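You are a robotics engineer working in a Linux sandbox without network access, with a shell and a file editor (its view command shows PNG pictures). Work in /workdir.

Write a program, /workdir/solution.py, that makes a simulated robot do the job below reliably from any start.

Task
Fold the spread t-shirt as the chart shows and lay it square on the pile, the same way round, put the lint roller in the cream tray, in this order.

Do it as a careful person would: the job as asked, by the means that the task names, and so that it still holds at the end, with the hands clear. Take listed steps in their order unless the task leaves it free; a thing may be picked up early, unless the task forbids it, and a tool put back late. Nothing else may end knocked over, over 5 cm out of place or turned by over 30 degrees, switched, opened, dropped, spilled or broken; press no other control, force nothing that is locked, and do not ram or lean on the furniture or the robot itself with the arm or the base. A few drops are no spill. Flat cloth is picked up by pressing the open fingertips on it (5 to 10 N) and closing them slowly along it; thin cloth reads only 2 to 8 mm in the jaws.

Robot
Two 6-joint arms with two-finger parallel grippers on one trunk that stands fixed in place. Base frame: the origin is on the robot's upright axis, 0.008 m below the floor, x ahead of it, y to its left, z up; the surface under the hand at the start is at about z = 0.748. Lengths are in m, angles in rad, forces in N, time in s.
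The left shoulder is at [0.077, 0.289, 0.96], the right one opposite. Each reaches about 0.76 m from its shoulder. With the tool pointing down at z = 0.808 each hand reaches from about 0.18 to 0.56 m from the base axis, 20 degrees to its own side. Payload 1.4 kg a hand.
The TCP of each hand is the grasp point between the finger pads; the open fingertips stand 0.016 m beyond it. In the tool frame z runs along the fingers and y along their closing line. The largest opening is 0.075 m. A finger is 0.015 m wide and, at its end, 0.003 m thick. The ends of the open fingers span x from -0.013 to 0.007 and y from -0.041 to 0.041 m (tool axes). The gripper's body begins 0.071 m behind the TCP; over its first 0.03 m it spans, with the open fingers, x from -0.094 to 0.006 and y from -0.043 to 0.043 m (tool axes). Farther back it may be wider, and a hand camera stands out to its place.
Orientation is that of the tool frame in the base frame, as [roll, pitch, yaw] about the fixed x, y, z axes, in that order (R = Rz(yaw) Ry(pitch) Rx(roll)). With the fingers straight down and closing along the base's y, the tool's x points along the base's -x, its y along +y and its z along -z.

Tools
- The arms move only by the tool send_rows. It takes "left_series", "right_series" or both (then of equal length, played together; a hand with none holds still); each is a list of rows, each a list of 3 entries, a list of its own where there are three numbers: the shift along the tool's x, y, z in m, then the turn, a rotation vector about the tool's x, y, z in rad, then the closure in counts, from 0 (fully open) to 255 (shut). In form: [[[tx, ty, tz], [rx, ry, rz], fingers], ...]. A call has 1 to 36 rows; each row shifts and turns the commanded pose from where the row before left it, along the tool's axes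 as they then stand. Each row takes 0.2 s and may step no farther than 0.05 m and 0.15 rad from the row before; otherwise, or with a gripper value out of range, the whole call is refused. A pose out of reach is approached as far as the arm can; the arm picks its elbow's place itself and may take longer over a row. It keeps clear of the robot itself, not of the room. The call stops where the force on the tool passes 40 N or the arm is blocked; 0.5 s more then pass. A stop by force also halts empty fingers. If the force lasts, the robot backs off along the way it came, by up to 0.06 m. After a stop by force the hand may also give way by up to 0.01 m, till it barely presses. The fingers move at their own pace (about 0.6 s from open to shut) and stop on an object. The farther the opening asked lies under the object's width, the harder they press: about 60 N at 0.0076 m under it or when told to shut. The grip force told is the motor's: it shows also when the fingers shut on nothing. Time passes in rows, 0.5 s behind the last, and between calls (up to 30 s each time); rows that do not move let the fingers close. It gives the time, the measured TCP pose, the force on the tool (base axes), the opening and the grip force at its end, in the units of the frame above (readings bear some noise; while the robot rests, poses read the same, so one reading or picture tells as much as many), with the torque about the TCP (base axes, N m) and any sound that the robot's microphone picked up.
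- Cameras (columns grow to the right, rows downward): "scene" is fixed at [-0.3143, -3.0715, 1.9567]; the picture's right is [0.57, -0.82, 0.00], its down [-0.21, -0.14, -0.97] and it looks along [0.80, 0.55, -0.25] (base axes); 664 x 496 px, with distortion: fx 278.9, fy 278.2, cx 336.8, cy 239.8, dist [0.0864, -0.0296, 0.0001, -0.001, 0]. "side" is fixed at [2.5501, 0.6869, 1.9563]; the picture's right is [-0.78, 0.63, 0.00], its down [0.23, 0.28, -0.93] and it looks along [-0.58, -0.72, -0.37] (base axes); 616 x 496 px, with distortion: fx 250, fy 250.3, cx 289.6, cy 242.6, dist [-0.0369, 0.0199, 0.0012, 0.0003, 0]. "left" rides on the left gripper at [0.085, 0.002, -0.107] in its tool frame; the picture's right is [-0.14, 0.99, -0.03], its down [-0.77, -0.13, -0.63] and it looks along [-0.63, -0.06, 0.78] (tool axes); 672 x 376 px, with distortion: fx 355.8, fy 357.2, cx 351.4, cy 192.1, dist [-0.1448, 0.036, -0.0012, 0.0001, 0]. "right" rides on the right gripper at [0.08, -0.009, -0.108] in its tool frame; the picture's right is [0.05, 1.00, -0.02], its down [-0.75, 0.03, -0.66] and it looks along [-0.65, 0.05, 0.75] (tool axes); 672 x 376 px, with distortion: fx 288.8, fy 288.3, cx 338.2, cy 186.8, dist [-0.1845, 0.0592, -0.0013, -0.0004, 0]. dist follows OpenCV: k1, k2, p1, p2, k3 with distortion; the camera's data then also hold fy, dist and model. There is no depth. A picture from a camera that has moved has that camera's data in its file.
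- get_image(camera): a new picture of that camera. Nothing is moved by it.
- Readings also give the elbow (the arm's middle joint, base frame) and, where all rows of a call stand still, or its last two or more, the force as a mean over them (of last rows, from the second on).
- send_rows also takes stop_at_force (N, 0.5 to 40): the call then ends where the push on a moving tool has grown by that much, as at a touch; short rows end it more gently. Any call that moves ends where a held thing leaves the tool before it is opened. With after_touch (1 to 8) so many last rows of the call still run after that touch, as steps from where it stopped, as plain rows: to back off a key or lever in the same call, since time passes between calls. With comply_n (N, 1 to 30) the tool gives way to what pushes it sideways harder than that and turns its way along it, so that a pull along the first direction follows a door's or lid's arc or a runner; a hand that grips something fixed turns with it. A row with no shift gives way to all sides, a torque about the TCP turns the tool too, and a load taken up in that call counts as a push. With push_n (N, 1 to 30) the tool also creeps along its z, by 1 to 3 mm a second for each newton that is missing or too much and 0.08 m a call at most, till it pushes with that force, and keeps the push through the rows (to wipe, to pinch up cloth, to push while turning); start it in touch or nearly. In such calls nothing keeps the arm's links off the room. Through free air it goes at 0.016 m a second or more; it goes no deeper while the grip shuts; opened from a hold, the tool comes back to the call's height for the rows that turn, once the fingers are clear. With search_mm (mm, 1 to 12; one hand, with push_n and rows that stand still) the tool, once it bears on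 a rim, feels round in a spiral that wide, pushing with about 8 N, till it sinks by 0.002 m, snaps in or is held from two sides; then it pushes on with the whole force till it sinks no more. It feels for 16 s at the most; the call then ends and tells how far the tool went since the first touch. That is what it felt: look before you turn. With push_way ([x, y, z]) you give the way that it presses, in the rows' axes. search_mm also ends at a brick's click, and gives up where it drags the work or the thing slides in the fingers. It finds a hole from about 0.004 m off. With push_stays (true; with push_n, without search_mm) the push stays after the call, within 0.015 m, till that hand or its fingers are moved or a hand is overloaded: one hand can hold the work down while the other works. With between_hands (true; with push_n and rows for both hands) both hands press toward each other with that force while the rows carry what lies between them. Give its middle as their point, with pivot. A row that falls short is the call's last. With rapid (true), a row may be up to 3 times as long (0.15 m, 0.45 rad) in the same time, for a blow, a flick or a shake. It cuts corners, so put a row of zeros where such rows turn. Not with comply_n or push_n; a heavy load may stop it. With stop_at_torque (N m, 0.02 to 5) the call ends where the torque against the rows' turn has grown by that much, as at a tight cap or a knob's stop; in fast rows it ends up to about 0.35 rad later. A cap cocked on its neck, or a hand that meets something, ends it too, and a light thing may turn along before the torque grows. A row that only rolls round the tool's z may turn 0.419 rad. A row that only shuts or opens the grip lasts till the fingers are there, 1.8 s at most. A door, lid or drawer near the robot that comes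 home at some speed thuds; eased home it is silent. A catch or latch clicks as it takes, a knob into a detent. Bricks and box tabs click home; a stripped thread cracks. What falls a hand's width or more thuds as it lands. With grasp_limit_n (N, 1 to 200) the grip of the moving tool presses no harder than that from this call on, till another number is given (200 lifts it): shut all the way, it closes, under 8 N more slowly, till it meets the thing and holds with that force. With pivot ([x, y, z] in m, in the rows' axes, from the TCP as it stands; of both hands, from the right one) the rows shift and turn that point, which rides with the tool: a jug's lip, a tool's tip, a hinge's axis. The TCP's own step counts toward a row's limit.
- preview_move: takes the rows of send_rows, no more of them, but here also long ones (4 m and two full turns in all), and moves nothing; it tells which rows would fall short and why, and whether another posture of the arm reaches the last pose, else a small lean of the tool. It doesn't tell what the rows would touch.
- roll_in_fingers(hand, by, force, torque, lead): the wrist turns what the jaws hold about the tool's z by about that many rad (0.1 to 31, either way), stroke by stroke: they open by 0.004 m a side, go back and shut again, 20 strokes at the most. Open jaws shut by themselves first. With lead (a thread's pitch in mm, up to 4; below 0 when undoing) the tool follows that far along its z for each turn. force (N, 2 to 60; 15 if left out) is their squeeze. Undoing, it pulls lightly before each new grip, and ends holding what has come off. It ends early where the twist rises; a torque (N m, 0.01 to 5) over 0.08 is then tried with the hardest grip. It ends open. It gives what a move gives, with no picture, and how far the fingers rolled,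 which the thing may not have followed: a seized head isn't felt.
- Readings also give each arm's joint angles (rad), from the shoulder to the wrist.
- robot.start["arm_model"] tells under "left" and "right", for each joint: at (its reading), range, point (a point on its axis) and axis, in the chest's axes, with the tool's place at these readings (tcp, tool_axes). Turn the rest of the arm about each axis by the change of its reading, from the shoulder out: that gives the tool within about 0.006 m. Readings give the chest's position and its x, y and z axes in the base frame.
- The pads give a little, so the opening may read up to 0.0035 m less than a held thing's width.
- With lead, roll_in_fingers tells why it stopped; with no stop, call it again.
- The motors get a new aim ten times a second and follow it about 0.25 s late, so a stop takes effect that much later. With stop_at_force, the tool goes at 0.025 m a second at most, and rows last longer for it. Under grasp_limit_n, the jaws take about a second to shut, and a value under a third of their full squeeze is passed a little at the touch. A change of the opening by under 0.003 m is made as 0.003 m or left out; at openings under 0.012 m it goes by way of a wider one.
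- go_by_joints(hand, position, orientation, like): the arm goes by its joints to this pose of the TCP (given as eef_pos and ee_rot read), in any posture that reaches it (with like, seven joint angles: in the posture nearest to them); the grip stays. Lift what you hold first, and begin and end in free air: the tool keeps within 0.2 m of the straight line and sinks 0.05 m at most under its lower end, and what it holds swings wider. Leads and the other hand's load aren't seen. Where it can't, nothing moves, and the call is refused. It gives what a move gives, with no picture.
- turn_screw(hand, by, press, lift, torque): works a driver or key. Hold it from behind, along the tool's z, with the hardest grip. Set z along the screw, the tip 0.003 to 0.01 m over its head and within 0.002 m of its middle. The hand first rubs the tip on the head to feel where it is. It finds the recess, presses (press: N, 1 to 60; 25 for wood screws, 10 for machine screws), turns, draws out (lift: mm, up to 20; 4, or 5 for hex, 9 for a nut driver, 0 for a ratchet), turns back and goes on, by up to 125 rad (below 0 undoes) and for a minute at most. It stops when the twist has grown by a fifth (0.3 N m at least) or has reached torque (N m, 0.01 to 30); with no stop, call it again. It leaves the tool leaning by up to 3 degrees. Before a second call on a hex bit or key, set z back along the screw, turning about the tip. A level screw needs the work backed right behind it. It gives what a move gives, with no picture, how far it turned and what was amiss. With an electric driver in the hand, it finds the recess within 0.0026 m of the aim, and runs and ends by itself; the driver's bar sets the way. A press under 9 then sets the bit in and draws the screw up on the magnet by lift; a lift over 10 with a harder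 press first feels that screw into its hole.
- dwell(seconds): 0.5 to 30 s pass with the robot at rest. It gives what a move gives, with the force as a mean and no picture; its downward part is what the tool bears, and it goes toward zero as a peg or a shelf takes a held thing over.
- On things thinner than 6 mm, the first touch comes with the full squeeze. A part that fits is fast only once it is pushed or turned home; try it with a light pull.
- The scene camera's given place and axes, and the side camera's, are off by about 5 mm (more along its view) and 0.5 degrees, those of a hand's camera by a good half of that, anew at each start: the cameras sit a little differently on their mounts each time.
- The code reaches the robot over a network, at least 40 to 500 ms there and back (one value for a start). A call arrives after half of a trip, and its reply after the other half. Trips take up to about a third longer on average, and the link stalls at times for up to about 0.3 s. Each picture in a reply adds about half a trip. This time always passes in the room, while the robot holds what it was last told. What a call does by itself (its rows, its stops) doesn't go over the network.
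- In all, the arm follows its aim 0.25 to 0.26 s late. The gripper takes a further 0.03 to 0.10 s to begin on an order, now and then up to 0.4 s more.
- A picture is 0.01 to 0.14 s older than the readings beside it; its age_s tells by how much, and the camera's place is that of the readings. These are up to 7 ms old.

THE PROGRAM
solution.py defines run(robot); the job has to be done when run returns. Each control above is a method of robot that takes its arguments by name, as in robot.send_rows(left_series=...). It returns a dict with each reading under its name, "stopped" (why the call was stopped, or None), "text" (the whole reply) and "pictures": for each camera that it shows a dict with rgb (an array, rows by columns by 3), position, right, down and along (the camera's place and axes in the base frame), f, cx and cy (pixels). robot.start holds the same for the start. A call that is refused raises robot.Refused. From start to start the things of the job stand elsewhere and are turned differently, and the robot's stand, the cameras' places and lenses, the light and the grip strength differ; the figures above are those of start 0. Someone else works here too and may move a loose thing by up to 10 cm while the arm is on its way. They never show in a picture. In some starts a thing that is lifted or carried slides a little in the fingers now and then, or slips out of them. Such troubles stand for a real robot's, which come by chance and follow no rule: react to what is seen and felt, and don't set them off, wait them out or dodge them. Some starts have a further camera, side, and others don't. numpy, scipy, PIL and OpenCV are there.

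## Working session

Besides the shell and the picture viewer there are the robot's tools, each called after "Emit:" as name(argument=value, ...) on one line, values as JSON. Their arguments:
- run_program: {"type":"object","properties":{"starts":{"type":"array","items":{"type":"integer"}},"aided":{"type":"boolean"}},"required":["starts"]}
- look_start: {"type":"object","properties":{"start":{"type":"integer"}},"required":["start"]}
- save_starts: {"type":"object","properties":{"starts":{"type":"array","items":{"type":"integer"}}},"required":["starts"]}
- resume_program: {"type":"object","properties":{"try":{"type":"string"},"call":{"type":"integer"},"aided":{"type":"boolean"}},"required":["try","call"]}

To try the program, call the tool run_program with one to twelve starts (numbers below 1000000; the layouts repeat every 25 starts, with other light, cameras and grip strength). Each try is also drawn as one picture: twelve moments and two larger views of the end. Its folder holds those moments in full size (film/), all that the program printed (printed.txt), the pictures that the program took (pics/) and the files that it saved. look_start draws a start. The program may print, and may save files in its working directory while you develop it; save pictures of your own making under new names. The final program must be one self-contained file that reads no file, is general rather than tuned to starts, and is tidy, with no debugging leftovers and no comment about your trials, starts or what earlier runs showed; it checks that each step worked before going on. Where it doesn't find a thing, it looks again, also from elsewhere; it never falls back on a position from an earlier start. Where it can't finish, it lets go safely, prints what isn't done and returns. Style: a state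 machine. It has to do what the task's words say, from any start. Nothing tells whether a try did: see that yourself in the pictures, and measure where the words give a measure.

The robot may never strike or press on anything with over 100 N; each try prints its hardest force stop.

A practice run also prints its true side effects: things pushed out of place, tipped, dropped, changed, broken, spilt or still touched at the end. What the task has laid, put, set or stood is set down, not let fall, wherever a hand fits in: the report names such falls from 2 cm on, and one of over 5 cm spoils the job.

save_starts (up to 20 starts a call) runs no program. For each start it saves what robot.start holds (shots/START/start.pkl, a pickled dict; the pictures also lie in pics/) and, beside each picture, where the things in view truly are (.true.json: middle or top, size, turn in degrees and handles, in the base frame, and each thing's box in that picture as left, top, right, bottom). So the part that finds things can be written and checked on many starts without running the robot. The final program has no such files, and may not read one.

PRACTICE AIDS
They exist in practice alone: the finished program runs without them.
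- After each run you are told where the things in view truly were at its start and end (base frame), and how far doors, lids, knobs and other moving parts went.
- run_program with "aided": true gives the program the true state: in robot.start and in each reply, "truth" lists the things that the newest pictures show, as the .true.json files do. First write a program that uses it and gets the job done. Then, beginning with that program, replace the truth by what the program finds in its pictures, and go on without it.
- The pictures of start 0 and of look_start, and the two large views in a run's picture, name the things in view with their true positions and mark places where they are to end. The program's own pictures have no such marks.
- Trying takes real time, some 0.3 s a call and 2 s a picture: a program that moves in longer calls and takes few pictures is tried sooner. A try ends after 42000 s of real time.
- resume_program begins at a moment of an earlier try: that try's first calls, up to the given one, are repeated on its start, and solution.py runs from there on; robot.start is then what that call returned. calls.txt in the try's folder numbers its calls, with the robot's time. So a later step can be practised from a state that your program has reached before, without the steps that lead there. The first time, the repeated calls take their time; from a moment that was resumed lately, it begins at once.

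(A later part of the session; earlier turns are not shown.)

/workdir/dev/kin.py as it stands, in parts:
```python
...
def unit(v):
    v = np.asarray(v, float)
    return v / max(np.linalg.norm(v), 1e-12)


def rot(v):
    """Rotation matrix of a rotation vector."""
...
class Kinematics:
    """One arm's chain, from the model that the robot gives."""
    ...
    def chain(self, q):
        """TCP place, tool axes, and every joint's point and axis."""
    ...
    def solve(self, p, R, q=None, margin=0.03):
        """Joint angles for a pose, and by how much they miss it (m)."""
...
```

View /tmp/a.png

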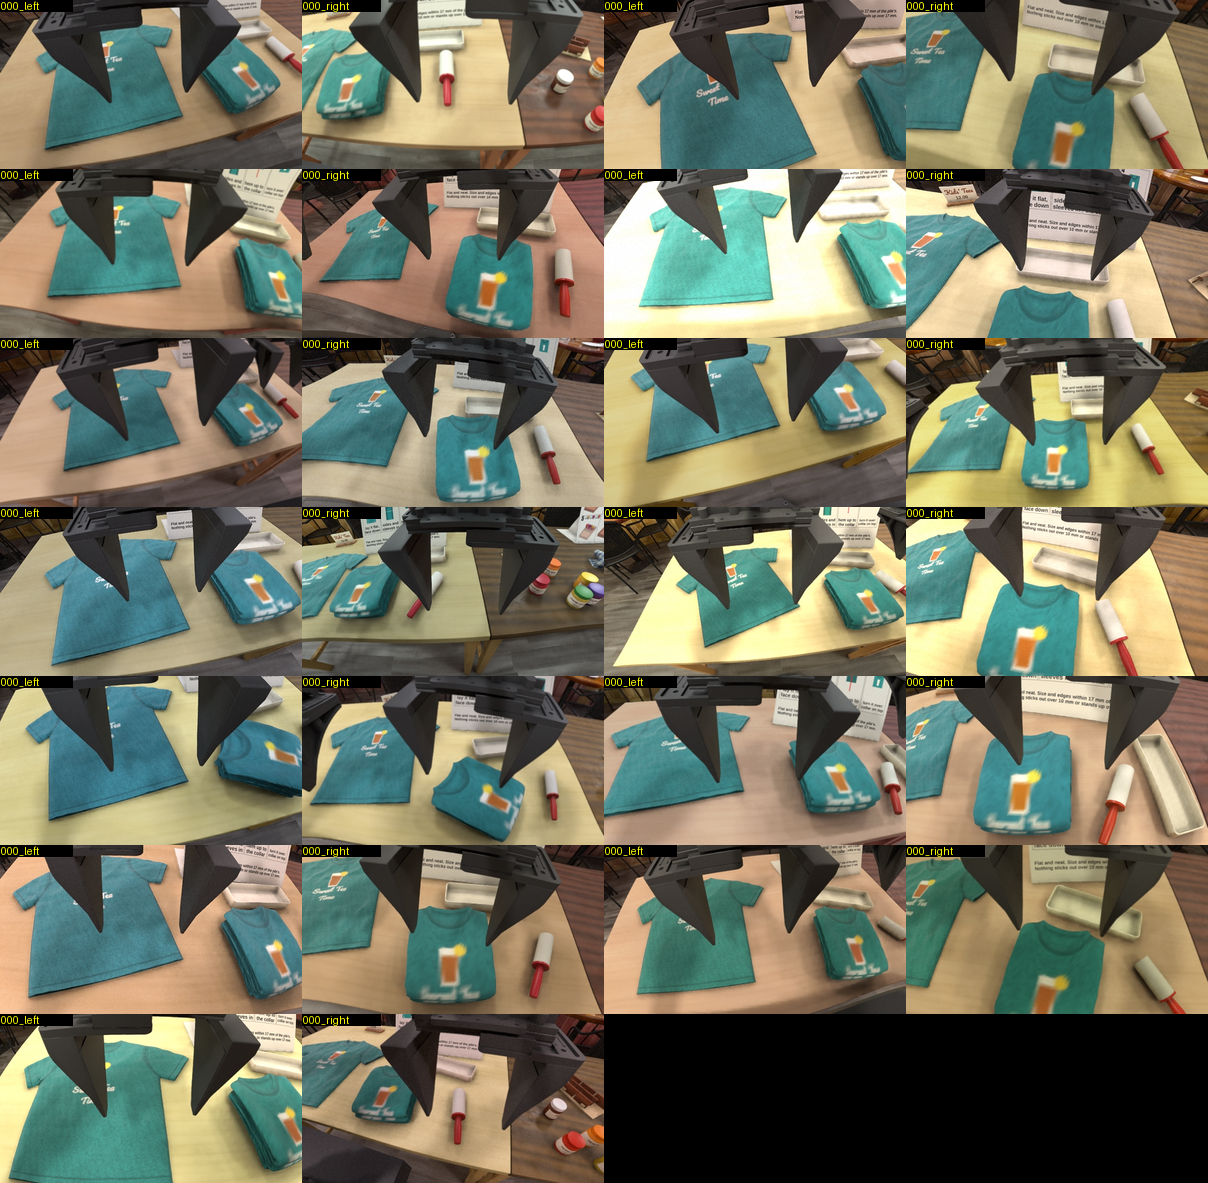

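Emit:
run_program(starts=[1,5,9], aided=true)

```text
start 1: the program ran to its end; ended at 152 s after 90 calls; force stops 0; side effects: none; picture: runs/004_start1/film.png
truly, at the start (base frame, m): teal t-shirt middle [0.557, 0.176, 0.748], its own corners (two of the hem, then the upper outer ends) [[0.33, 0.348, 0.747], [0.322, 0.015, 0.748], [0.666, -0.078, 0.748], [0.673, 0.425, 0.747]], the middle of its top edge [0.76, 0.172, 0.747], 100% lying open; lint roller middle [0.457, -0.43, 0.764], turned -65.0 degrees; tee tray top [0.639, -0.344, 0.75], turned -94.0 degrees; folded teal t-shirt middle [0.457, -0.232, 0.795]; folded teal t-shirt middle [0.451, -0.231, 0.775]; folded teal t-shirt middle [0.457, -0.237, 0.755]; cream tray middle [0.639, -0.344, 0.76], turned -94.0 degrees
truly, at the end (base frame, m): teal t-shirt middle [0.557, 0.176, 0.748], its own corners (two of the hem, then the upper outer ends) [[0.33, 0.348, 0.747], [0.322, 0.015, 0.748], [0.666, -0.078, 0.748], [0.673, 0.425, 0.747]], the middle of its top edge [0.76, 0.172, 0.747], 100% lying open; lint roller middle [0.457, -0.43, 0.764], turned -65.0 degrees; tee tray top [0.639, -0.344, 0.75], turned -94.0 degrees; folded teal t-shirt middle [0.457, -0.232, 0.795]; folded teal t-shirt middle [0.451, -0.231, 0.775]; folded teal t-shirt middle [0.457, -0.237, 0.755]; cream tray middle [0.639, -0.344, 0.76], turned -94.0 degrees; folding chart middle [0.829, -0.304, 0.878], turned -79.0 degrees
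 F [0.3, -1.4, -0.7] None
left [0.275 0.066 0.968] dp mm [0.1 2.1 1.1] dr deg [-0.1 -0.4  0.2] F [-1.6, 1.5, -1.9] None
left [ 0.235 -0.059  0.893] dp mm [2.  0.7 3.4] dr deg [-0.3 -0.3  0.1] F [0.4, 0.9, -0.1] None
left [0.25 0.55 0.98] dp mm [-3.6  0.9 -0.3] dr deg [-0.3 -0.4  0.4] F [-0.7, -2.0, -0.4] None
right [ 0.427 -0.202  0.919] dp mm [-0.5  0.   0.2] dr deg [ 0.3 -0.2 -0.3] F [-6.4, -2.6, -1.6] None
right [0.29  0.089 0.924] dp mm [-0.9  0.9  1.4] dr deg [0.5 0.3 0.1] F [-0.6, -2.3, -0.9] None
right [0.377 0.02  0.941] dp mm [-1.   1.1 -3. ] dr deg [-0.2  0.4  0.2] F [0.7, 0.4, 0.2] None
right [ 0.374 -0.163  0.926] dp mm [-0.4 -0.1 -0.7] dr deg [-0.5 -0.1 -0.2] F [0.3, 1.2, -0.5] None
right [ 0.358 -0.168  0.883] dp mm [-1.6 -1.5  1.2] dr deg [ 0.3 -0.1 -0.2] F [-0.7, -1.5, -0.3] None
right [ 0.323 -0.034  0.938] dp mm [ 0.8 -1.1 -1.1] dr deg [-0.3 -0.  -0.1] F [0.9, 0.9, -0.2] None
right [0.275 0.075 0.893] dp mm [ 0.2 -1.3  0.4] dr deg [-0.1 -0.1 -0.2] F [-0.4, -0.6, 0.2] None
right [ 0.249 -0.115  0.932] dp mm [ 0.3  2.8 -0.3] dr deg [ 0.4 -0.1 -0.3] F [0.4, 0.6, -0.2] None
right [ 0.547 -0.279  1.012] dp mm [-2.5 -0.3  2.3] dr deg [-0.1 -0.4 -0.3] F [-2.8, 0.5, -1.4] None
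right [ 0.278 -0.265  0.892] dp mm [ 2.  -0.5  3.1] dr deg [ 0.1 -0.4 -0. ] F [0.8, 0.6, 0.0] None
right [ 0.262 -0.038  0.967] dp mm [-1.5  0.1  1.6] dr deg [ 0.3  0.1 -0.1] F [-1.2, -0.8, -0.3] None
right [ 0.339 -0.029  0.939] dp mm [-0.6  0.1  3.8] dr deg [ 0.6 -0.2 -0.6] F [-0.7, -0.3, 0.1] None
right [0.28  0.111 0.934] dp mm [-0.3 -0.9  2.8] dr deg [-0.1 -0.1  0. ] F [-1.1, -0.6, -0.7] None
right [ 0.363 -0.298  0.914] dp mm [-2.4  1.9  0.7] dr deg [ 0.  -0.2 -0. ] F [-1.9, 1.3, -0.2] None
right [0.315 0.06  0.901] dp mm [0.5 0.9 4.1] dr deg [ 0.7 -0.1  0.2] F [2.0, 1.8, 1.5] None
right [ 0.431 -0.084  1.022] dp mm [-2.8  2.4 -1.7] dr deg [-0.2  0.3  0.1] F [-5.0, -4.3, -5.0] None
right [ 0.362 -0.161  0.984] dp mm [1.3 1.9 0.4] dr deg [-0.3 -0.1 -0.3] F [1.0, 0.9, 0.6] None
right [ 0.33  -0.13   0.898] dp mm [-1.  -0.1  1.1] dr deg [ 0.1 -0.3  0.5] F [-1.3, 0.8, -0.7] None
right [ 0.526 -0.278  1.011] dp mm [-1.3  1.8 -3.9] dr deg [-0.1  0.6 -0.2] F [-0.5, 0.1, -1.8] None
right [ 0.29  -0.088  0.995] dp mm [ 1.2 -0.2 -0.4] dr deg [-0.3 -0.  -0.1] F [1.0, 0.1, 0.9] None
right [0.241 0.119 1.036] dp mm [ 0.7 -1.4  1.4] dr deg [ 0.4 -0.2  0. ] F [-0.2, -2.1, -0.3] None
right [ 0.513 -0.049  0.892] dp mm [-1.6  2.8  7.7] dr deg [ 0.4 -0.4 -0.1] F [-0.3, -0.3, 0.1] None

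start 5: the program ran to its end; ended at 149 s after 90 calls; force stops 0; side effects: none; picture: runs/004_start5/film.png
truly, at the start (base frame, m): teal t-shirt middle [0.49, 0.142, 0.749], its own corners (two of the hem, then the upper outer ends) [[0.261, 0.313, 0.748], [0.255, -0.02, 0.749], [0.6, -0.113, 0.749], [0.609, 0.392, 0.749]], the middle of its top edge [0.693, 0.138, 0.748], 100% lying open; lint roller middle [0.351, -0.447, 0.766], turned -79.0 degrees; tee tray top [0.564, -0.332, 0.751], turned -77.0 degrees; folded teal t-shirt middle [0.357, -0.245, 0.796]; folded teal t-shirt middle [0.351, -0.245, 0.776]; folded teal t-shirt middle [0.358, -0.25, 0.756]; cream tray middle [0.564, -0.332, 0.762], turned -77.0 degrees
truly, at the end (base frame, m): teal t-shirt middle [0.49, 0.142, 0.749], its own corners (two of the hem, then the upper outer ends) [[0.261, 0.313, 0.748], [0.255, -0.02, 0.749], [0.6, -0.113, 0.749], [0.609, 0.392, 0.749]], the middle of its top edge [0.693, 0.138, 0.748], 100% lying open; lint roller middle [0.351, -0.447, 0.766], turned -79.0 degrees; tee tray top [0.564, -0.332, 0.751], turned -77.0 degrees; folded teal t-shirt middle [0.357, -0.245, 0.796]; folded teal t-shirt middle [0.351, -0.245, 0.776]; folded teal t-shirt middle [0.358, -0.25, 0.756]; folding chart middle [0.769, -0.246, 0.879], turned -88.0 degrees; cream tray middle [0.564, -0.332, 0.762], turned -77.0 degrees; t-shirt price sign middle [0.798, 0.177, 0.79], turned -67.0 degrees
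] F [-0.1, -0.7, -0.5] None
left [0.275 0.066 0.968] dp mm [-0.1  1.7  0.7] dr deg [ 0.  -0.6  0.2] F [-0.9, 0.8, -1.2] None
left [ 0.235 -0.059  0.893] dp mm [1.1 1.2 2. ] dr deg [-0.2 -0.5  0.3] F [0.7, -0.4, 0.6] None
left [0.25 0.55 0.98] dp mm [-3.3 -0.6 -0.5] dr deg [-0.1 -0.4  0.5] F [-0.5, -0.5, -0.9] None
right [ 0.427 -0.202  0.919] dp mm [ 0.1 -0.3  0.6] dr deg [ 0.4 -0.  -0.1] F [-1.3, -1.1, 0.1] None
right [0.29  0.089 0.924] dp mm [ 0.3 -0.1  1.5] dr deg [0.6 0.2 0. ] F [-0.4, -1.9, 0.4] None
right [0.377 0.02  0.941] dp mm [-1.9  1.4 -2.1] dr deg [-0.1  0.4  0.4] F [1.4, 1.8, -0.8] None
right [ 0.374 -0.163  0.926] dp mm [-0.3  0.4  0.5] dr deg [ 0.1  0.1 -0.3] F [-0.3, 0.8, -0.4] None
right [ 0.358 -0.168  0.883] dp mm [-0.8 -1.8  0.7] dr deg [ 0.3 -0.1 -0. ] F [-0.7, -0.8, 0.4] None
right [ 0.323 -0.034  0.938] dp mm [ 0.6 -1.1 -0.5] dr deg [-0.2  0.2  0.2] F [0.5, 0.7, 1.0] None
right [0.275 0.075 0.893] dp mm [ 0.1 -2.5  1.7] dr deg [-0.3  0.   0.1] F [-0.1, -0.9, 0.1] None
right [ 0.249 -0.115  0.932] dp mm [-0.3  2.9  0.4] dr deg [ 0.1 -0.2 -0. ] F [0.0, 1.9, 0.9] None
right [ 0.547 -0.279  1.012] dp mm [-1.1  0.   1.9] dr deg [-0.2  0.1 -0.3] F [-6.1, -0.3, -3.1] None
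right [ 0.278 -0.265  0.892] dp mm [-0.4 -1.5  1.6] dr deg [ 0.1 -0.1  0. ] F [-0.8, -0.1, 0.8] None
right [ 0.262 -0.038  0.967] dp mm [-2.4 -1.   1.9] dr deg [ 0.1  0.3 -0. ] F [-0.1, -0.9, -0.2] None
right [ 0.339 -0.029  0.939] dp mm [-0.4 -0.7  3.6] dr deg [ 0.6  0.2 -0.6] F [-0.9, -0.2, -0.1] None
right [0.28  0.111 0.934] dp mm [ 1.1 -2.1  1.3] dr deg [-0.1  0.1 -0.1] F [-0.7, -0.5, -1.0] None
right [ 0.363 -0.298  0.914] dp mm [0.5 1.4 0.9] dr deg [ 0.1 -0.3 -0.1] F [-0.2, 0.8, -0.5] None
right [0.315 0.06  0.901] dp mm [ 0.5 -0.4  2.8] dr deg [ 0.3  0.1 -0.1] F [-1.0, -1.2, -0.3] None
right [ 0.431 -0.084  1.022] dp mm [-1.5  1.4 -1.4] dr deg [0.  0.4 0.1] F [1.6, 1.6, 0.5] None
right [ 0.362 -0.161  0.984] dp mm [-0.1  0.6 -0.9] dr deg [-0.2  0.1 -0.2] F [2.9, 3.5, 2.4] None
right [ 0.33  -0.13   0.898] dp mm [-1.1 -0.2  1.4] dr deg [-0.2 -0.2  0.5] F [-1.3, 0.2, -0.1] None
right [ 0.526 -0.278  1.011] dp mm [-1.3  1.1 -1.7] dr deg [ 0.2  0.4 -0. ] F [2.0, 0.5, 0.5] None
right [ 0.29  -0.088  0.995] dp mm [ 2.1 -1.2  0. ] dr deg [-0.4 -0.1  0.3] F [1.9, 0.3, 0.4] None
right [0.241 0.119 1.036] dp mm [-0.3 -2.2  2.4] dr deg [0.4 0.1 0.1] F [-1.0, -1.4, -1.7] None
right [ 0.513 -0.049  0.892] dp mm [-0.5  0.8  3.6] dr deg [ 0.5 -0.3  0.1] F [0.0, 0.8, -0.1] None

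start 9: the program ran to its end; ended at 156 s after 90 calls; force stops 0; side effects: none; picture: runs/004_start9/film.png
truly, at the start (base frame, m): teal t-shirt middle [0.447, 0.295, 0.743], its own corners (two of the hem, then the upper outer ends) [[0.17, 0.363, 0.743], [0.294, 0.054, 0.743], [0.647, 0.103, 0.744], [0.459, 0.572, 0.744]], the middle of its top edge [0.635, 0.37, 0.743], 100% lying open; lint roller middle [0.365, -0.348, 0.76], turned -66.0 degrees; tee tray top [0.541, -0.202, 0.745], turned -84.0 degrees; folded teal t-shirt middle [0.335, -0.158, 0.791]; folded teal t-shirt middle [0.33, -0.158, 0.771]; folded teal t-shirt middle [0.336, -0.163, 0.751]; cream tray middle [0.541, -0.202, 0.757], turned -84.0 degrees; folding chart middle [0.736, -0.218, 0.874], turned -77.0 degrees
truly, at the end (base frame, m): teal t-shirt middle [0.447, 0.295, 0.743], its own corners (two of the hem, then the upper outer ends) [[0.17, 0.363, 0.743], [0.294, 0.054, 0.743], [0.647, 0.103, 0.744], [0.459, 0.572, 0.744]], the middle of its top edge [0.635, 0.37, 0.743], 100% lying open; lint roller middle [0.365, -0.348, 0.76], turned -66.0 degrees; tee tray top [0.541, -0.202, 0.745], turned -84.0 degrees; cream tray middle [0.541, -0.202, 0.757], turned -84.0 degrees; folded teal t-shirt middle [0.335, -0.158, 0.791]; folded teal t-shirt middle [0.33, -0.158, 0.771]; folded teal t-shirt middle [0.336, -0.163, 0.751]; folding chart middle [0.736, -0.218, 0.874], turned -77.0 degrees
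0.  0.] F [0.7, -1.4, -0.9] None
left [0.275 0.066 0.968] dp mm [-0.9  1.8 -1.9] dr deg [-0.2 -0.8  0.1] F [-0.9, 1.0, -0.9] None
left [ 0.235 -0.059  0.893] dp mm [ 0.4  2.6 -2. ] dr deg [ 0.4 -0.4  0. ] F [1.1, -1.5, -0.2] None
left [0.25 0.55 0.98] dp mm [-0.8  0.4 -0.4] dr deg [-0.2 -0.6  0.3] F [-0.7, -0.5, -1.3] None
right [ 0.427 -0.202  0.919] dp mm [-1.3  0.5  0.4] dr deg [ 0.2 -0.2 -0.3] F [-1.7, -0.7, -0.9] None
right [0.29  0.089 0.924] dp mm [-0.  -0.6  2.5] dr deg [0.4 0.1 0.2] F [-1.1, -2.2, -0.6] None
right [0.377 0.02  0.941] dp mm [-1.7 -0.  -3.1] dr deg [-0.4  0.7  0.1] F [0.1, -0.4, 0.1] None
right [ 0.374 -0.163  0.926] dp mm [-0.  -0.7  0.4] dr deg [-0.2  0.1 -0.4] F [1.0, 1.6, 0.7] None
right [ 0.358 -0.168  0.883] dp mm [-1.4 -1.8  1.9] dr deg [ 0.2 -0.2 -0.1] F [-0.8, -0.8, -0.2] None
right [ 0.323 -0.034  0.938] dp mm [ 1.1 -0.2 -0.6] dr deg [-0.4 -0.1  0. ] F [0.6, 0.5, 0.4] None
right [0.275 0.075 0.893] dp mm [ 1.1 -4.2 -0.6] dr deg [-0.3 -0.3  0.1] F [-0.8, -1.2, 0.1] None
right [ 0.249 -0.115  0.932] dp mm [ 0.4  3.5 -1.2] dr deg [ 0.   0.  -0.4] F [1.3, 1.4, -0.4] None
right [ 0.547 -0.279  1.012] dp mm [-0.9  1.   1.8] dr deg [-0.2 -0.3  0. ] F [6.1, 0.5, 2.9] None
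right [ 0.278 -0.265  0.892] dp mm [ 0.3 -0.9  1.9] dr deg [-0.2 -0.2  0. ] F [-0.2, -0.2, 0.1] None
right [ 0.262 -0.038  0.967] dp mm [-0.1  0.2  2.1] dr deg [0.2 0.1 0.2] F [-0.9, -0.2, -0.8] None
right [ 0.339 -0.029  0.939] dp mm [1.  0.2 2.8] dr deg [ 0.6  0.  -0.2] F [0.6, 0.8, 0.2] None
right [0.28  0.111 0.934] dp mm [ 1.1 -1.   1. ] dr deg [-0.1 -0.1 -0.1] F [-1.4, -1.4, 0.0] None
right [ 0.363 -0.298  0.914] dp mm [-0.4  0.5  1.4] dr deg [ 0.  -0.2 -0.4] F [-1.1, 0.7, 0.2] None
right [0.315 0.06  0.901] dp mm [-0.6 -0.4  0.5] dr deg [ 0.1  0.1 -0.1] F [-0.6, -0.7, -0.8] None
right [ 0.431 -0.084  1.022] dp mm [-0.4  1.  -2.7] dr deg [-0.2  0.4 -0.4] F [1.1, 1.5, 0.2] None
right [ 0.362 -0.161  0.984] dp mm [1.4 0.8 1.5] dr deg [-0.3 -0.1 -0.3] F [1.8, 1.4, 0.2] None
right [ 0.33  -0.13   0.898] dp mm [-0.6 -1.   1.6] dr deg [-0.2 -0.3  0.1] F [-1.0, -1.2, -0.2] None
right [ 0.526 -0.278  1.011] dp mm [-0.8  1.2 -3.4] dr deg [ 0.1  0.5 -0.2] F [0.3, -0.2, -0.1] None
right [ 0.29  -0.088  0.995] dp mm [ 3.3 -1.4  0.1] dr deg [-0.1 -0.1 -0.1] F [1.3, 0.0, 0.8] None
right [0.241 0.119 1.036] dp mm [-0.1 -2.   2.6] dr deg [0.  0.  0.1] F [-1.0, -1.8, -1.2] None
right [ 0.513 -0.049  0.892] dp mm [0.2 1.1 3.4] dr deg [ 0.3 -0.3 -0. ] F [-0.6, 1.2, 0.8] None
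```

```bash
cd /workdir/dev && cat > cam.py <<'E'
import cv2


class View:
    """A picture with its camera's pose (columns of R: right, down, along)."""

    def __init__(self, picture):
        self.rgb = np.ascontiguousarray(picture["rgb"], dtype=np.uint8)
        self.K = np.array([[picture["f"], 0, picture["cx"]],
                           [0, picture.get("fy", picture["f"]), picture["cy"]], [0, 0, 1.0]])
        self.dist = np.array(picture.get("dist", np.zeros(5)), float)
        self.p = np.array(picture["position"], float)
        self.R = Rot.from_matrix(np.array([picture[k] for k in ("right", "down", "along")]).T).as_matrix()

    def normal(self, pixels):
        """Pixels to undistorted coordinates at unit depth."""
        stop = (cv2.TERM_CRITERIA_COUNT, 30, 0)
        pixels = np.asarray(pixels, float).reshape(-1, 1, 2)
        return cv2.undistortPointsIter(pixels, self.K, self.dist, None, None, stop).reshape(-1, 2)

    def rays(self, pixels):
        n = self.normal(pixels)
        return np.c_[n, np.ones(len(n))] @ self.R.T

    def on_plane(self, pixels, z):
        d = self.rays(pixels)
        return self.p + d * ((z - self.p[2]) / d[:, 2])[:, None]

    def project(self, points):
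        """Pixels of points, and which of them the picture holds."""
        c = (np.asarray(points, float).reshape(-1, 3) - self.p) @ self.R
        depth = np.maximum(c[:, 2], 1e-3)
        x, y = np.clip(c[:, 0] / depth, -3, 3), np.clip(c[:, 1] / depth, -3, 3)
        k1, k2, p1, p2, k3 = self.dist
        r = x * x + y * y
        g = 1 + r * (k1 + r * (k2 + r * k3))
        u = self.K[0, 0] * (x * g + 2 * p1 * x * y + p2 * (r + 2 * x * x)) + self.K[0, 2]
        v = self.K[1, 1] * (y * g + p1 * (r + 2 * y * y) + 2 * p2 * x * y) + self.K[1, 2]
        h, w = self.rgb.shape[:2]
        grows = 1 + r * (3 * k1 + r * (5 * k2 + 7 * r * k3)) > 0.1
        seen = (c[:, 2] > 0.02) & (r < 4) & grows & (u >= 1) & (v >= 1) & (u <= w - 2) & (v <= h - 2)
        return np.c_[u, v], seen
E
cat > sfm.py <<'E'
exec(open('kin.py').read()); exec(open('cam.py').read())
import pickle,sys,time
import scipy.sparse as sp, scipy.sparse.linalg as spl
np.set_printoptions(suppress=True,precision=3,linewidth=200)
def load(run):
    log=pickle.load(open(f'../runs/{run}/log.pkl','rb'))
    V=[];last=None
    for k,r in log:
        if k!='pic': last=r
        if k=='move': continue
        for h in('left','right'):
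            if h in r['pictures']:
                v=View(r['pictures'][h]); v.hand=h; v.q=np.array(last[h+'_joint angles'])[[0,1,3,4,5,6]]
                v.tcp=np.array(last[h+'_eef_pos']); v.tR=Rot.from_euler('xyz',last[h+'_ee_rot']).as_matrix(); V.append(v)
    return log,V
if __name__=='__main__':
    run=sys.argv[1]
    log,V=load(run)
    masks={}
    for h in('left','right'):
        g=np.array([v.rgb.max(2) for v in V if v.hand==h]).astype(float)
        m=(np.percentile(g,80,axis=0)<110)
        masks[h]=(cv2.dilate(m.astype(np.uint8),np.ones((15,15)))==0).astype(np.uint8)
    sift=cv2.SIFT_create(1500,contrastThreshold=0.02,enable_precise_upscale=True)
    for v in V:
        kp,d=sift.detectAndCompute(cv2.cvtColor(v.rgb,cv2.COLOR_RGB2GRAY),masks[v.hand])
        v.px=np.array([k.pt for k in kp]); v.n=v.normal(v.px); v.d=np.sqrt(d/d.sum(1,keepdims=True))
    par={}
    def find(a):
        while par.setdefault(a,a)!=a: a=par[a]
        return a
    for i in range(len(V)):
        for j in range(i):
            a,b=V[i],V[j]
            S=a.d@b.d.T; best=S.argmax(1); s=np.partition(S,-2,axis=1)[:,-2:]
            ok=((1-s[:,1])<0.6*(1-s[:,0]))&(S.argmax(0)[best]==np.arange(len(best)))
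            ia=np.nonzero(ok)[0]; ib=best[ok]
            if len(ia)<15: continue
            E,m=cv2.findEssentialMat(a.n[ia],b.n[ib],np.eye(3),cv2.RANSAC,0.999,0.003)
            if m is None or m.sum()<15: continue
            for x,y in zip(ia[m[:,0]>0],ib[m[:,0]>0]): par[find((i,x))]=find((j,y))
    T={}
    for a in list(par): T.setdefault(find(a),[]).append(a)
    T=[t for t in T.values() if len(t)>=3 and len({a[0] for a in t})==len(t)]
    ci=np.array([a[0] for t in T for a in t]); pi=np.array([k for k,t in enumerate(T) for a in t]); ob=np.array([V[a[0]].n[a[1]] for t in T for a in t])
    print(len(T),len(ci),np.bincount(ci))
    pickle.dump((ci,pi,ob),open(f'/tmp/tr_{run}.pkl','wb'))
E
for s in 1 5 9; do time python3 sfm.py 004_start$s; done
cat > ba.py <<'E'
from sfm import *
def skew(v):
    S=np.zeros(v.shape[:-1]+(3,3)); S[...,0,1]=-v[...,2];S[...,0,2]=v[...,1];S[...,1,0]=v[...,2];S[...,1,2]=-v[...,0];S[...,2,0]=-v[...,1];S[...,2,1]=v[...,0]; return S
def ba(V,ci,pi,ob,B,iters=40):
    # pose error of view i = B[i]@theta (rot, shift of camera), theta~N(0,1)
    P0=np.array([v.p for v in V]);R0=np.array([v.R for v in V]); th=np.zeros(B.shape[2]); N=pi.max()+1
    d=np.einsum('nij,nj->ni',R0[ci],np.c_[ob,np.ones(len(ob))]); d/=np.linalg.norm(d,axis=1,keepdims=True)
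    first=np.unique(pi,return_index=True)[1]
    O=P0[ci[first]]; D=d[first].copy(); rho=np.clip(-D[:,2]/(O[:,2]-0.75),0.5,5)
    Bf=B.reshape(-1,B.shape[2])
    for it in range(iters):
        e=B@th; R=Rot.from_rotvec(e[:,:3]).as_matrix()@R0; P=P0+e[:,3:]
        w=D[pi]+rho[pi,None]*(O[pi]-P[ci]); c=np.einsum('nji,nj->ni',R[ci],w); z=np.maximum(c[:,2],0.05)
        r=(c[:,:2]/z[:,None]-ob)*330/0.5
        Jc=np.zeros((len(r),2,3)); Jc[:,0,0]=Jc[:,1,1]=1/z; Jc[:,:,2]=-c[:,:2]/z[:,None]**2; Jw=Jc@R[ci].transpose(0,2,1)*330/0.5
        s=max(1.5,60*0.7**it); n=np.linalg.norm(r,axis=1); W=1/np.sqrt(1+(n/s)**2)*min(1,1.5/s); Jw*=W[:,None,None]; rw=r*W[:,None]
        U=np.cross(D,[0.1,0.9,0.3]);U/=np.linalg.norm(U,axis=1,keepdims=True);U2=np.cross(D,U)
        Jp=Jw@np.stack([U[pi],U2[pi],O[pi]-P[ci]],2); Je=np.concatenate([Jw@skew(w),-Jw*rho[pi,None,None]],2)
        Hp=np.zeros((N,3,3)); np.add.at(Hp,pi,Jp.transpose(0,2,1)@Jp); Hp+=np.eye(3)*1e-1*min(1,1.5/s)**2; gp=np.zeros((N,3)); np.add.at(gp,pi,np.einsum('nij,ni->nj',Jp,rw))
        C=np.zeros((len(V),6,N,3)); C[ci,:,pi,:]=Je.transpose(0,2,1)@Jp
        He=np.zeros((len(V),6,6)); np.add.at(He,ci,Je.transpose(0,2,1)@Je); ge=np.zeros((len(V),6)); np.add.at(ge,ci,np.einsum('nij,ni->nj',Je,rw))
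        Hi=np.linalg.inv(Hp); C=C.reshape(-1,N,3); CH=np.einsum('anj,njk->ank',C,Hi).reshape(len(C),-1); C=C.reshape(len(C),-1)
        from scipy.linalg import block_diag
        S=block_diag(*He)-CH@C.T; g=ge.ravel()-CH@gp.ravel()
        dt=-np.linalg.solve(Bf.T@S@Bf+np.eye(len(th)),Bf.T@g+th); th+=dt
        dp=-np.einsum('nij,nj->ni',Hi,gp+(C.T@(Bf@dt)).reshape(N,3))
        D=D+U*dp[:,:1]+U2*dp[:,1:2]; D/=np.linalg.norm(D,axis=1,keepdims=True); rho=np.clip(rho+dp[:,2],0.0,10)
    return th,B@th,n*0.5,O+D/np.maximum(rho,1e-3)[:,None],S
def free(V,sr,st):
    B=np.zeros((len(V),6,6*len(V)))
    for i,v in enumerate(V):
        B[i,:3,6*i:6*i+3]=np.eye(3)*sr; B[i,3:,6*i:6*i+3]=-skew(v.p-v.tcp)*sr; B[i,3:,6*i+3:6*i+6]=np.eye(3)*st
    return B
if __name__=='__main__':
    run=sys.argv[1]; log,V=load(run); ci,pi,ob=pickle.load(open(f'/tmp/tr_{run}.pkl','rb'))
    th,e,n,X,S=ba(V,ci,pi,ob,free(V,0.06,0.006))
    print('median px',np.median(n),np.mean(n<1.5))
    for k,(v,ei) in enumerate(zip(V,e)):
        dt=v.p+ei[3:]+rot(ei[:3])@(v.tcp-v.p)-v.tcp
        if len(sys.argv)>2: print(v.hand[0],v.q.round(2),'rotW',np.degrees(ei[:3]).round(1),'rotT',np.degrees(v.tR.T@ei[:3]).round(1),'dtcp',(dt*1000).round(1),np.median(n[ci==k]).round(2))
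    pickle.dump((e,X,S),open(f'/tmp/ba_{run}.pkl','wb'))
E
time python3 ba.py 004_start1 v; python3 ba.py 004_start5;python3 ba.py 004_start9
```

```text
1354 6989 [ 86 151  68  66  64 130 275 106  60  43 113  61  54 106 104 137 146 110 132 129 100  80 138  70 146 280 279 304  97 188 139 199 228  38 232 373 239  38 118 256 344  79 204 276 294 109]
1303 6535 [123 199  24  68  87  98 229  73  68  42 124  63  22 124  58 134 158  99 102 123  62  41 113  20 117 215 209 341 125 193  65 208 175   0 237 360 225  68 138 324 385 115 156 274 212 139]
1500 7718 [191 136 145 124  84 106 287 186 219 134 153 123 131 122 205 204 117 192 141 154  77  84 260  65 115 206 222 310 148 188 177 158 176   0 176 350 216  80 120 283 343  39 184 236 225 126]
median px 0.2795884622088599 0.9081413650021463
l [0.78 0.32 1.34 1.48 1.57 0.78] rotW [ 0.2 -1.1  0.9] rotT [-0.2 -1.1 -0.9] dtcp [ 1.1 -4.7 -0.6] 0.37
r [0.2  0.3  1.57 1.27 1.57 0.2 ] rotW [-1.7  0.6 -0. ] rotT [1.7 0.6 0. ] dtcp [-0.   4.2  0.5] 0.39
l [-0.54  0.34  1.69  1.4   1.57 -1.07] rotW [2.2 0.3 0.3] rotT [-1.7  1.2 -0.9] dtcp [ 0.5  4.1 -0.7] 0.38
l [0.46 0.3  1.82 1.22 1.32 0.23] rotW [ 1.  -1.2  0.6] rotT [-1.  -1.1 -0.7] dtcp [ 1.6 -0.8 -2. ] 0.36
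l [ 0.3   0.62  1.39  1.24  1.31 -0.46] rotW [ 1.5 -0.7  0.4] rotT [-1.6  0.4 -0.5] dtcp [ 0.7 -0.7 -3.7] 0.25
l [ 0.33  0.58  1.18  1.14  1.7  -0.78] rotW [ 1.  -0.4  1.3] rotT [-0.9  1.  -1. ] dtcp [ 0.8 -1.  -0.9] 0.27
l [0.71 0.07 1.79 0.89 1.58 1.25] rotW [-0.1 -0.8  1.3] rotT [ 0.3 -1.  -1.1] dtcp [ 0.4 -4.1  1. ] 0.35
l [ 0.3  -0.02  2.22  0.79  1.96 -0.76] rotW [ 0.8 -1.   1. ] rotT [-1.1  0.5 -1. ] dtcp [ 0.5 -1.7  5.2] 0.26
l [ 0.11 -0.13  2.1   1.18  1.44 -0.58] rotW [ 1.6 -0.5  0.7] rotT [-1.6  0.5 -0.7] dtcp [2.3 0.9 1.9] 0.24
l [-0.06  0.37  1.6   1.02  1.76 -0.9 ] rotW [ 1.3 -0.3  1.1] rotT [-1.   1.  -0.9] dtcp [0.4 0.  1.5] 0.32
l [0.88 0.55 1.35 1.06 1.57 1.  ] rotW [-0.  -0.9  1.1] rotT [ 0.1 -1.  -1. ] dtcp [-0.9 -3.4 -1.7] 0.33
l [-0.22 -0.06  2.23  0.73  1.66 -0.96] rotW [ 1.5 -0.1  1.1] rotT [-1.2  1.1 -0.8] dtcp [-0.5  1.8  5.3] 0.31
l [-0.51  0.44  1.55  1.37  1.33 -1.65] rotW [2.3 0.8 0.2] rotT [-0.4  2.4 -0.6] dtcp [ 0.7  4.3 -1. ] 0.21
l [ 0.47  0.55  1.41  0.93  1.92 -0.13] rotW [ 0.3 -0.8  1.2] rotT [-0.9 -0.1 -1.1] dtcp [-1.3 -1.7 -0.2] 0.31
l [-0.4   0.09  1.74  1.31  1.41 -0.86] rotW [1.8 0.5 0.8] rotT [-1.5  1.2 -0.7] dtcp [0.  4.3 1.6] 0.31
l [0.64 0.16 1.87 1.38 1.72 0.76] rotW [ 0.  -1.8  0.7] rotT [ 0.2 -1.5 -1.2] dtcp [ 1.6 -4.6 -0.5] 0.32
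l [0.52 0.86 0.92 1.12 1.6  0.24] rotW [ 0.6 -0.5  1. ] rotT [-0.9 -0.3 -0.8] dtcp [-3.2 -3.1 -3.1] 0.27
l [0.42 0.09 2.05 1.07 1.74 0.75] rotW [ 0.4 -1.4  0.7] rotT [-0.  -1.3 -0.9] dtcp [ 0.1 -3.5  1.6] 0.39
l [0.71 0.47 1.36 1.31 1.19 0.3 ] rotW [ 0.8 -0.8  0.9] rotT [-1.  -0.7 -0.8] dtcp [ 1.2 -2.1 -3.6] 0.32
l [0.75 0.34 1.61 1.17 1.24 0.39] rotW [ 0.7 -0.9  0.9] rotT [-0.9 -0.8 -0.8] dtcp [ 0.8 -2.4 -2.4] 0.3
l [0.77 0.5  1.41 1.27 1.2  1.18] rotW [ 0.6 -1.1  1. ] rotT [ 0.3 -1.4 -0.8] dtcp [ 0.  -3.5 -3.1] 0.28
l [-0.78 -0.16  1.95  1.32  1.32 -1.92] rotW [2.  1.3 0.9] rotT [ 0.2  2.4 -0.7] dtcp [-1.4  5.6  2.8] 0.39
l [0.76 0.36 1.45 1.37 1.56 0.4 ] rotW [ 0.3 -1.2  0.9] rotT [-0.7 -1.  -1. ] dtcp [ 1.6 -3.6 -1.2] 0.4
l [0.91 0.42 1.72 0.91 1.33 1.68] rotW [ 0.1 -1.2  1.2] rotT [ 1.  -1.  -0.9] dtcp [-1.  -3.5 -0.4] 0.55
r [ 0.32  0.68  1.17  1.37  1.61 -0.32] rotW [-1.6  0.3  0.1] rotT [ 1.1  1.2 -0. ] dtcp [-1.8  2.2 -0.1] 0.25
r [1.02 0.74 1.   1.28 1.73 0.92] rotW [-1.4 -0.8 -0.1] rotT [ 1.4 -0.7 -0.2] dtcp [0.6 1.8 0. ] 0.26
r [0.78 0.64 1.12 1.24 1.79 1.28] rotW [-1.6 -0.3  0.1] rotT [ 1.2 -1.1 -0.5] dtcp [ 0.3  5.1 -1.1] 0.3
r [ 0.57  0.07  2.02  0.66  1.75 -0.62] rotW [-1.3  0.3 -0.4] rotT [ 0.2  1.4 -0.2] dtcp [-3.6 -0.7  0.7] 0.24
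r [ 0.63  0.48  1.69  1.07  1.87 -0.49] rotW [-1.2 -0.4  0.2] rotT [ 0.9  0.9 -0.2] dtcp [-0.5  0.5  3.9] 0.38
r [0.69 0.26 1.7  0.89 1.51 0.67] rotW [-1.7 -0.1 -0.6] rotT [ 1.8 -0.2  0.2] dtcp [ 0.3  0.9 -0.3] 0.27
r [0.86 0.52 1.57 0.88 1.33 1.43] rotW [-2.  -0.6 -0.3] rotT [ 1.3 -1.6  0.3] dtcp [ 3.2  1.5 -0.3] 0.29
r [0.66 0.05 1.96 1.02 1.44 0.28] rotW [-1.7 -0.2  0.1] rotT [ 1.7  0.5 -0.1] dtcp [-0.1  0.8  2.6] 0.25
r [ 0.1   0.59  0.96  1.21  1.49 -1.18] rotW [-1.3  1.4 -0.5] rotT [-0.9  1.8  0.2] dtcp [-3.7  1.7 -5.1] 0.19
r [ 0.2   0.47  1.77  1.39  1.49 -0.52] rotW [-1.6  0.4  0.9] rotT [ 1.2  1.6 -0. ] dtcp [2.7 1.9 3.3] 0.3
r [0.74 0.35 1.49 1.29 1.32 0.4 ] rotW [-1.8 -0.4 -0. ] rotT [1.9 0.2 0.3] dtcp [ 2.  -0.4  1.4] 0.29
r [0.91 0.49 1.38 1.13 1.92 0.11] rotW [-1.2 -0.5 -0.2] rotT [ 1.3  0.5 -0.2] dtcp [-0.9 -0.5  1. ] 0.22
r [0.97 0.66 1.13 1.13 1.49 1.02] rotW [-1.7 -0.7 -0.4] rotT [ 1.7 -0.9  0.2] dtcp [ 1.7  0.5 -0.6] 0.31
r [ 0.04  0.39  1.63  1.33  1.38 -1.18] rotW [-1.7  1.   0.7] rotT [-0.3  2.  -0.1] dtcp [-0.3 -0.1  2.1] 0.34
r [0.82 0.79 1.05 1.27 1.42 0.87] rotW [-1.9 -0.5 -0.1] rotT [ 1.9 -0.6  0.2] dtcp [ 1.2  1.3 -0.9] 0.26
r [ 0.68  0.61  0.9   1.4   1.86 -0.3 ] rotW [-1.3  0.  -0.2] rotT [ 0.8  1.1 -0.3] dtcp [-1.9  1.3 -0.8] 0.21
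r [ 0.56  0.09  1.72  1.02  1.69 -0.49] rotW [-1.4  0.3 -0.3] rotT [ 0.5  1.4 -0.1] dtcp [-2.3 -0.3  0.9] 0.24
r [ 0.48  0.58  1.47  1.32  1.32 -0.35] rotW [-1.8 -0.1  0.7] rotT [ 1.4  1.4 -0.1] dtcp [-0.2 -0.   2.5] 0.33
r [ 0.25  0.65  0.94  1.38  1.88 -1.39] rotW [-1.4  1.  -0.1] rotT [-1.   1.3 -0.5] dtcp [-1.2  2.6 -0.3] 0.21
r [0.56 0.15 1.62 1.2  1.29 0.22] rotW [-1.9  0.1 -0.3] rotT [1.7 0.7 0.4] dtcp [ 1.  -0.5  0.6] 0.35
r [1.04 0.47 1.07 1.19 1.45 0.92] rotW [-1.5 -0.6 -0.8] rotT [ 1.6 -0.6  0.3] dtcp [ 2.6  0.3 -0.9] 0.28
r [ 0.61  0.78  1.11  0.86  1.72 -0.66] rotW [-1.4  0.5 -0.4] rotT [ 0.   1.5 -0.1] dtcp [-5.9 -0.5 -3. ] 0.31
median px 0.24860769403890495 0.9193573068094874
median px 0.22998914888132332 0.8997149520601192
real	0m21.008s
user	0m39.030s
sys	0m0.387s

real	0m13.820s
user	0m25.832s
sys	0m0.167s

real	0m22.950s
user	0m43.086s
sys	0m0.235s

real	0m1.496s
user	0m2.893s
sys	0m0.048s
```

```bash
cd /workdir/dev && cat > ba2.py <<'E'
from ba import *
from scipy.optimize import minimize
def groups(log,V):
    K={h:Kinematics(log[0][1],h) for h in('left','right')}
    G={}
    def put(name,k,i,h,w,at=None,t=None,nk=1):
        v=V[i]; B=G.setdefault(name,np.zeros((len(V),6,2*nk))); c=k+(nk if h=='right' else 0)
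        if w is not None: B[i,:3,c]=w; B[i,3:,c]=np.cross(w,v.p-at)
        else: B[i,3:,c]=t
    prev={}
    for i,v in enumerate(V):
        h=v.hand; p,R,P,A=K[h].chain(v.q)
        ms=[(1,1.2,(P[1]+P[2])/2),(2,1.0,(P[2]+P[3])/2),(3,.45,P[4]),(4,.4,P[5]),(5,.6,p+R@[-0.035,0,-0.09])]
        for j in range(6):
            put('joint',j,i,h,A[j],P[j],nk=6)
            put('jointTCP',j,i,h,A[j],v.tcp,nk=6)
            put('gain',j,i,h,A[j]*(v.q[j]-K[h].at[j]),P[j],nk=6)
            tau=sum(A[j]@np.cross(c-P[j],[0,0,-9.8*m]) for l,m,c in ms if l>=j)
            put('sag',j,i,h,A[j]*tau*(1 if j<3 else 3),P[j],nk=6)
            put('lashg',j,i,h,A[j]*np.tanh(tau/0.1),P[j],nk=6)
            put('lashd',j,i,h,A[j]*np.sign(v.q[j]-prev.get(h,v.q)[j]),P[j],nk=6)
            B=G.setdefault('jnoise',np.zeros((len(V),6,6*len(V)))); B[i,:3,6*i+j]=A[j]; B[i,3:,6*i+j]=np.cross(A[j],v.p-P[j])
            nxt=(P[j+1] if j<5 else p)
            put('len',j,i,h,None,t=unit(nxt-P[j]),nk=6)
            if j<5: put('twist',j,i,h,unit(np.cross(A[j],A[j+1]) if abs(A[j]@A[j+1])<.5 else P[j+1]-P[j]),P[j+1],nk=5)
        prev[h]=v.q
        for j in range(3):
            put('camR',j,i,h,v.R[:,j],v.p,nk=3); put('camT',j,i,h,None,t=v.R[:,j],nk=3)
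            put('baseR',j,i,h,np.eye(3)[j],P[0],nk=3); put('baseT',j,i,h,None,t=np.eye(3)[j],nk=3)
    G['nR']=free(V,1,0); G['nT']=free(V,0,1)
    return G
if __name__=='__main__':
    D=[]
    for run in sys.argv[1:]:
        log,V=load(run); tr=pickle.load(open(f'/tmp/tr_{run}.pkl','rb')); G=groups(log,V)
        sg=dict(joint=.03,camR=.005,camT=.003,sag=.001,nR=.003,nT=.001)
        th,e,n,X,S=ba(V,*tr,np.concatenate([G[k]*s for k,s in sg.items()],2))
        print(run,np.median(n),'joint deg',np.degrees(th[:12]*.03).round(2),'camR',np.degrees(th[12:18]*.005).round(2),'camT',(th[18:24]*3).round(1),'sag',th[24:36].round(1))
        B=np.concatenate([G[k]*s for k,s in sg.items()],2).reshape(len(V)*6,-1); C0=B@B.T
        e=e.ravel(); b=S@e+np.linalg.solve(C0,e)
        D.append(({k:g.reshape(len(e),-1)@g.reshape(len(e),-1).T for k,g in G.items()},S,b,G))
        t=[t for t in log[0][1]['truth'] if t['name']=='teal t-shirt'][0] if isinstance(log[0][1]['truth'],list) else print(log[0][1]['truth'])
        c=np.array(t['centre']); m=(np.linalg.norm(X[:,:2]-c[:2],axis=1)<0.25)&(abs(X[:,2]-c[2])<.03)
        print('  shirt z',np.median(X[m,2]).round(4),c[2],m.sum())
    names=list(D[0][0])
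    def nll(x):
        f=0
        for Cs,S,b,_ in D:
            C=sum(Cs[k]*np.exp(2*s) for k,s in zip(names,x))+1e-10*np.eye(len(b)); M=np.eye(len(b))+C@S
            f+=np.linalg.slogdet(M)[1]-b@np.linalg.solve(M,C@b)
        return f/2
    x=np.log(np.full(len(names),.002)); 
    for it in range(4):
        for k in range(len(x)):
            c=[np.r_[x[:k],x[k]+d,x[k+1:]] for d in np.array([-3,-1.5,-.7,0,.7,1.5])/(1+it)]; x=min(c,key=nll)
    print({k:float(np.exp(s).round(5)) for k,s in zip(names,x)})
    for Cs,S,b,G in D:
        C=sum(Cs[k]*np.exp(2*s) for k,s in zip(names,x)); a=np.linalg.solve(np.eye(len(b))+S@C,b)
        for k,s in zip(names,x):
            if G[k].shape[2]<20 and s>np.log(2e-4): print(k,(1000*np.exp(2*s)*G[k].reshape(len(b),-1).T@a).round(1))
        print()
E
time OMP_NUM_THREADS=1 python3 ba2.py 004_start1 004_start5 004_start9
```

```text
004_start1 0.2810983546948217 joint deg [ 1.3   0.56 -0.37 -1.82  1.5   1.21 -0.21  0.25  0.1  -0.07  1.89  0.67] camR [ 0.23 -0.19 -0.26 -0.26  0.04 -0.02] camT [ 1.5 -0.  -3.2  3.5 -0.  -4.7] sag [ 0.   0.6  0.5  2.5  1.5 -0.   0.   0.6  0.7  1.9  1.5  0. ]
  shirt z 0.7467 0.748 338
004_start5 0.25053317825467686 joint deg [-1.56  0.78  0.86 -3.3   0.18 -1.    2.62 -0.44  0.42 -7.35  2.35  1.09] camR [-0.17 -0.12 -0.09 -0.09 -0.08 -0.13] camT [ 1.6  2.8 -1.6  3.3  2.4 -1.8] sag [ 0.   0.4  1.1  2.1  1.7  0.1  0.   2.   0.5  1.3  1.  -0. ]
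  shirt z 0.7428 0.749 411
004_start9 0.23018973450479358 joint deg [-2.79 -0.2   0.64  2.15  0.73 -0.7   3.45 -0.43 -0.54 -3.74  1.26  1.51] camR [ 0.16  0.09  0.1  -0.12  0.02 -0.01] camT [-0.5 -1.   0.7  3.1  3.  -6.2] sag [0.  0.7 0.9 2.7 1.7 0.1 0.  1.  0.5 1.6 1.5 0. ]
  shirt z 0.7473 0.743 442
{'joint': 0.03129, 'jointTCP': 0.00596, 'gain': 0.0, 'sag': 0.00141, 'lashg': 0.00284, 'lashd': 0.00094, 'jnoise': 5e-05, 'len': 0.00104, 'twist': 0.00051, 'camR': 0.00284, 'camT': 0.00268, 'baseR': 0.00535, 'baseT': 0.00277, 'nR': 0.0007, 'nT': 0.00063}
joint [ 21.2   5.2  -3.2 -36.2  23.3  18.3  -5.    5.7   2.9   0.   35.4  11.4]
jointTCP [-0.8  0.3  0.3  0.3  2.3  1.1  1.  -0.6 -0.6 -0.6 -1.3 -0.2]
sag [ 0.   0.9  1.   1.8  1.6 -0.   0.   0.8  0.1  1.6  0.5  0.2]
lashg [ 0.   0.  -0.   2.4  2.8 -0.2  0.   0.   0.   2.5  2.5  3.2]
lashd [-1.9 -0.2  0.  -0.1  0.2 -0.2 -1.9 -0.1  0.3 -0.2 -0.3 -0.3]
len [ 0.2 -0.1  0.3  0.4 -0.4 -0.1 -0.3  0.1 -0.3 -0.2 -0.2 -0.2]
twist [ 0.2  0.2  0.3 -0.   0.5 -0.1 -0.1 -0.2  0.2  0.1]
camR [ 5.2 -3.2 -3.4 -2.6  1.   0.3]
camT [ 2.1 -0.7 -1.9  3.5 -1.  -4.3]
baseR [-2.2  0.8 -0.6  2.2 -1.3 -0.1]
baseT [-0.4 -1.3  0.6  0.4  1.3 -0.6]

joint [ -23.5   16.8    3.   -40.3    3.6  -18.5   36.7   -6.    11.8 -131.8   22.    12.1]
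jointTCP [-0.4 -1.6 -1.6 -1.6 -2.  -0.3 -1.8 -3.1 -3.1 -3.1 22.1 -0.4]
sag [0.  0.6 1.1 1.  0.1 0.1 0.  1.6 1.3 1.2 0.9 0. ]
lashg [ 0.   0.1  0.   3.   3.5  0.9  0.  -0.   0.1  3.5  1.7  0.3]
lashd [-1.9  0.  -0.3  0.   0.2 -0.1 -2.5  0.1 -0.6 -0.1  0.2 -0.4]
len [-0.3 -1.1 -0.1  0.5 -0.5 -0.5  1.7  1.3 -0.7  1.3 -0.9 -0.1]
twist [ 0.2  0.2  0.3  0.   0.2  0.3 -0.6 -0.5 -0.3  0.3]
camR [ 2.2 -1.3 -0.7 -1.3 -1.7 -2.1]
camT [ 2.   3.2 -1.3  3.1  0.9  0.9]
baseR [-2.  -9.2  0.7  5.8  6.1  1.1]
baseT [ 1.8 -0.9 -2.7 -1.7  0.7  2.5]

joint [-42.   -2.9   4.9  45.7  12.3 -12.2  53.6  -5.3  -7.  -71.3  21.3  25.3]
jointTCP [-0.6 -0.3 -0.3 -0.3 -0.8 -0.6 -0.3 -0.6 -0.6 -0.6  2.3  0.2]
sag [ 0.   0.9  0.4  2.9  1.4  0.3  0.   1.   0.4  1.3  0.3 -0. ]
lashg [ 0.  -0.   0.   1.5  2.6  4.   0.  -0.  -0.1  3.   2.7 -0.2]
lashd [-2.2  0.1  0.6 -0.2 -0.2 -0.3 -1.8 -0.   0.1 -0.1 -0.5 -0.7]
len [-0.  -0.5  0.3  0.2  0.2  0.3  0.4 -0.3  0.2 -0.3 -0.6 -0.4]
twist [ 0.1  0.2  0.1 -0.2 -0.1 -0.1 -0.4  0.4 -0.3  0.2]
camR [ 4.4  1.5  1.1 -1.1  0.9  0.4]
camT [-0.6 -1.2  1.4  3.2  1.  -4.2]
baseR [ 1.6 -1.8  1.2  1.8  2.   1.6]
baseT [ 1.9  0.2 -1.6 -1.6 -0.6  1.3]

real	0m7.020s
user	0m6.882s
sys	0m0.124s
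```

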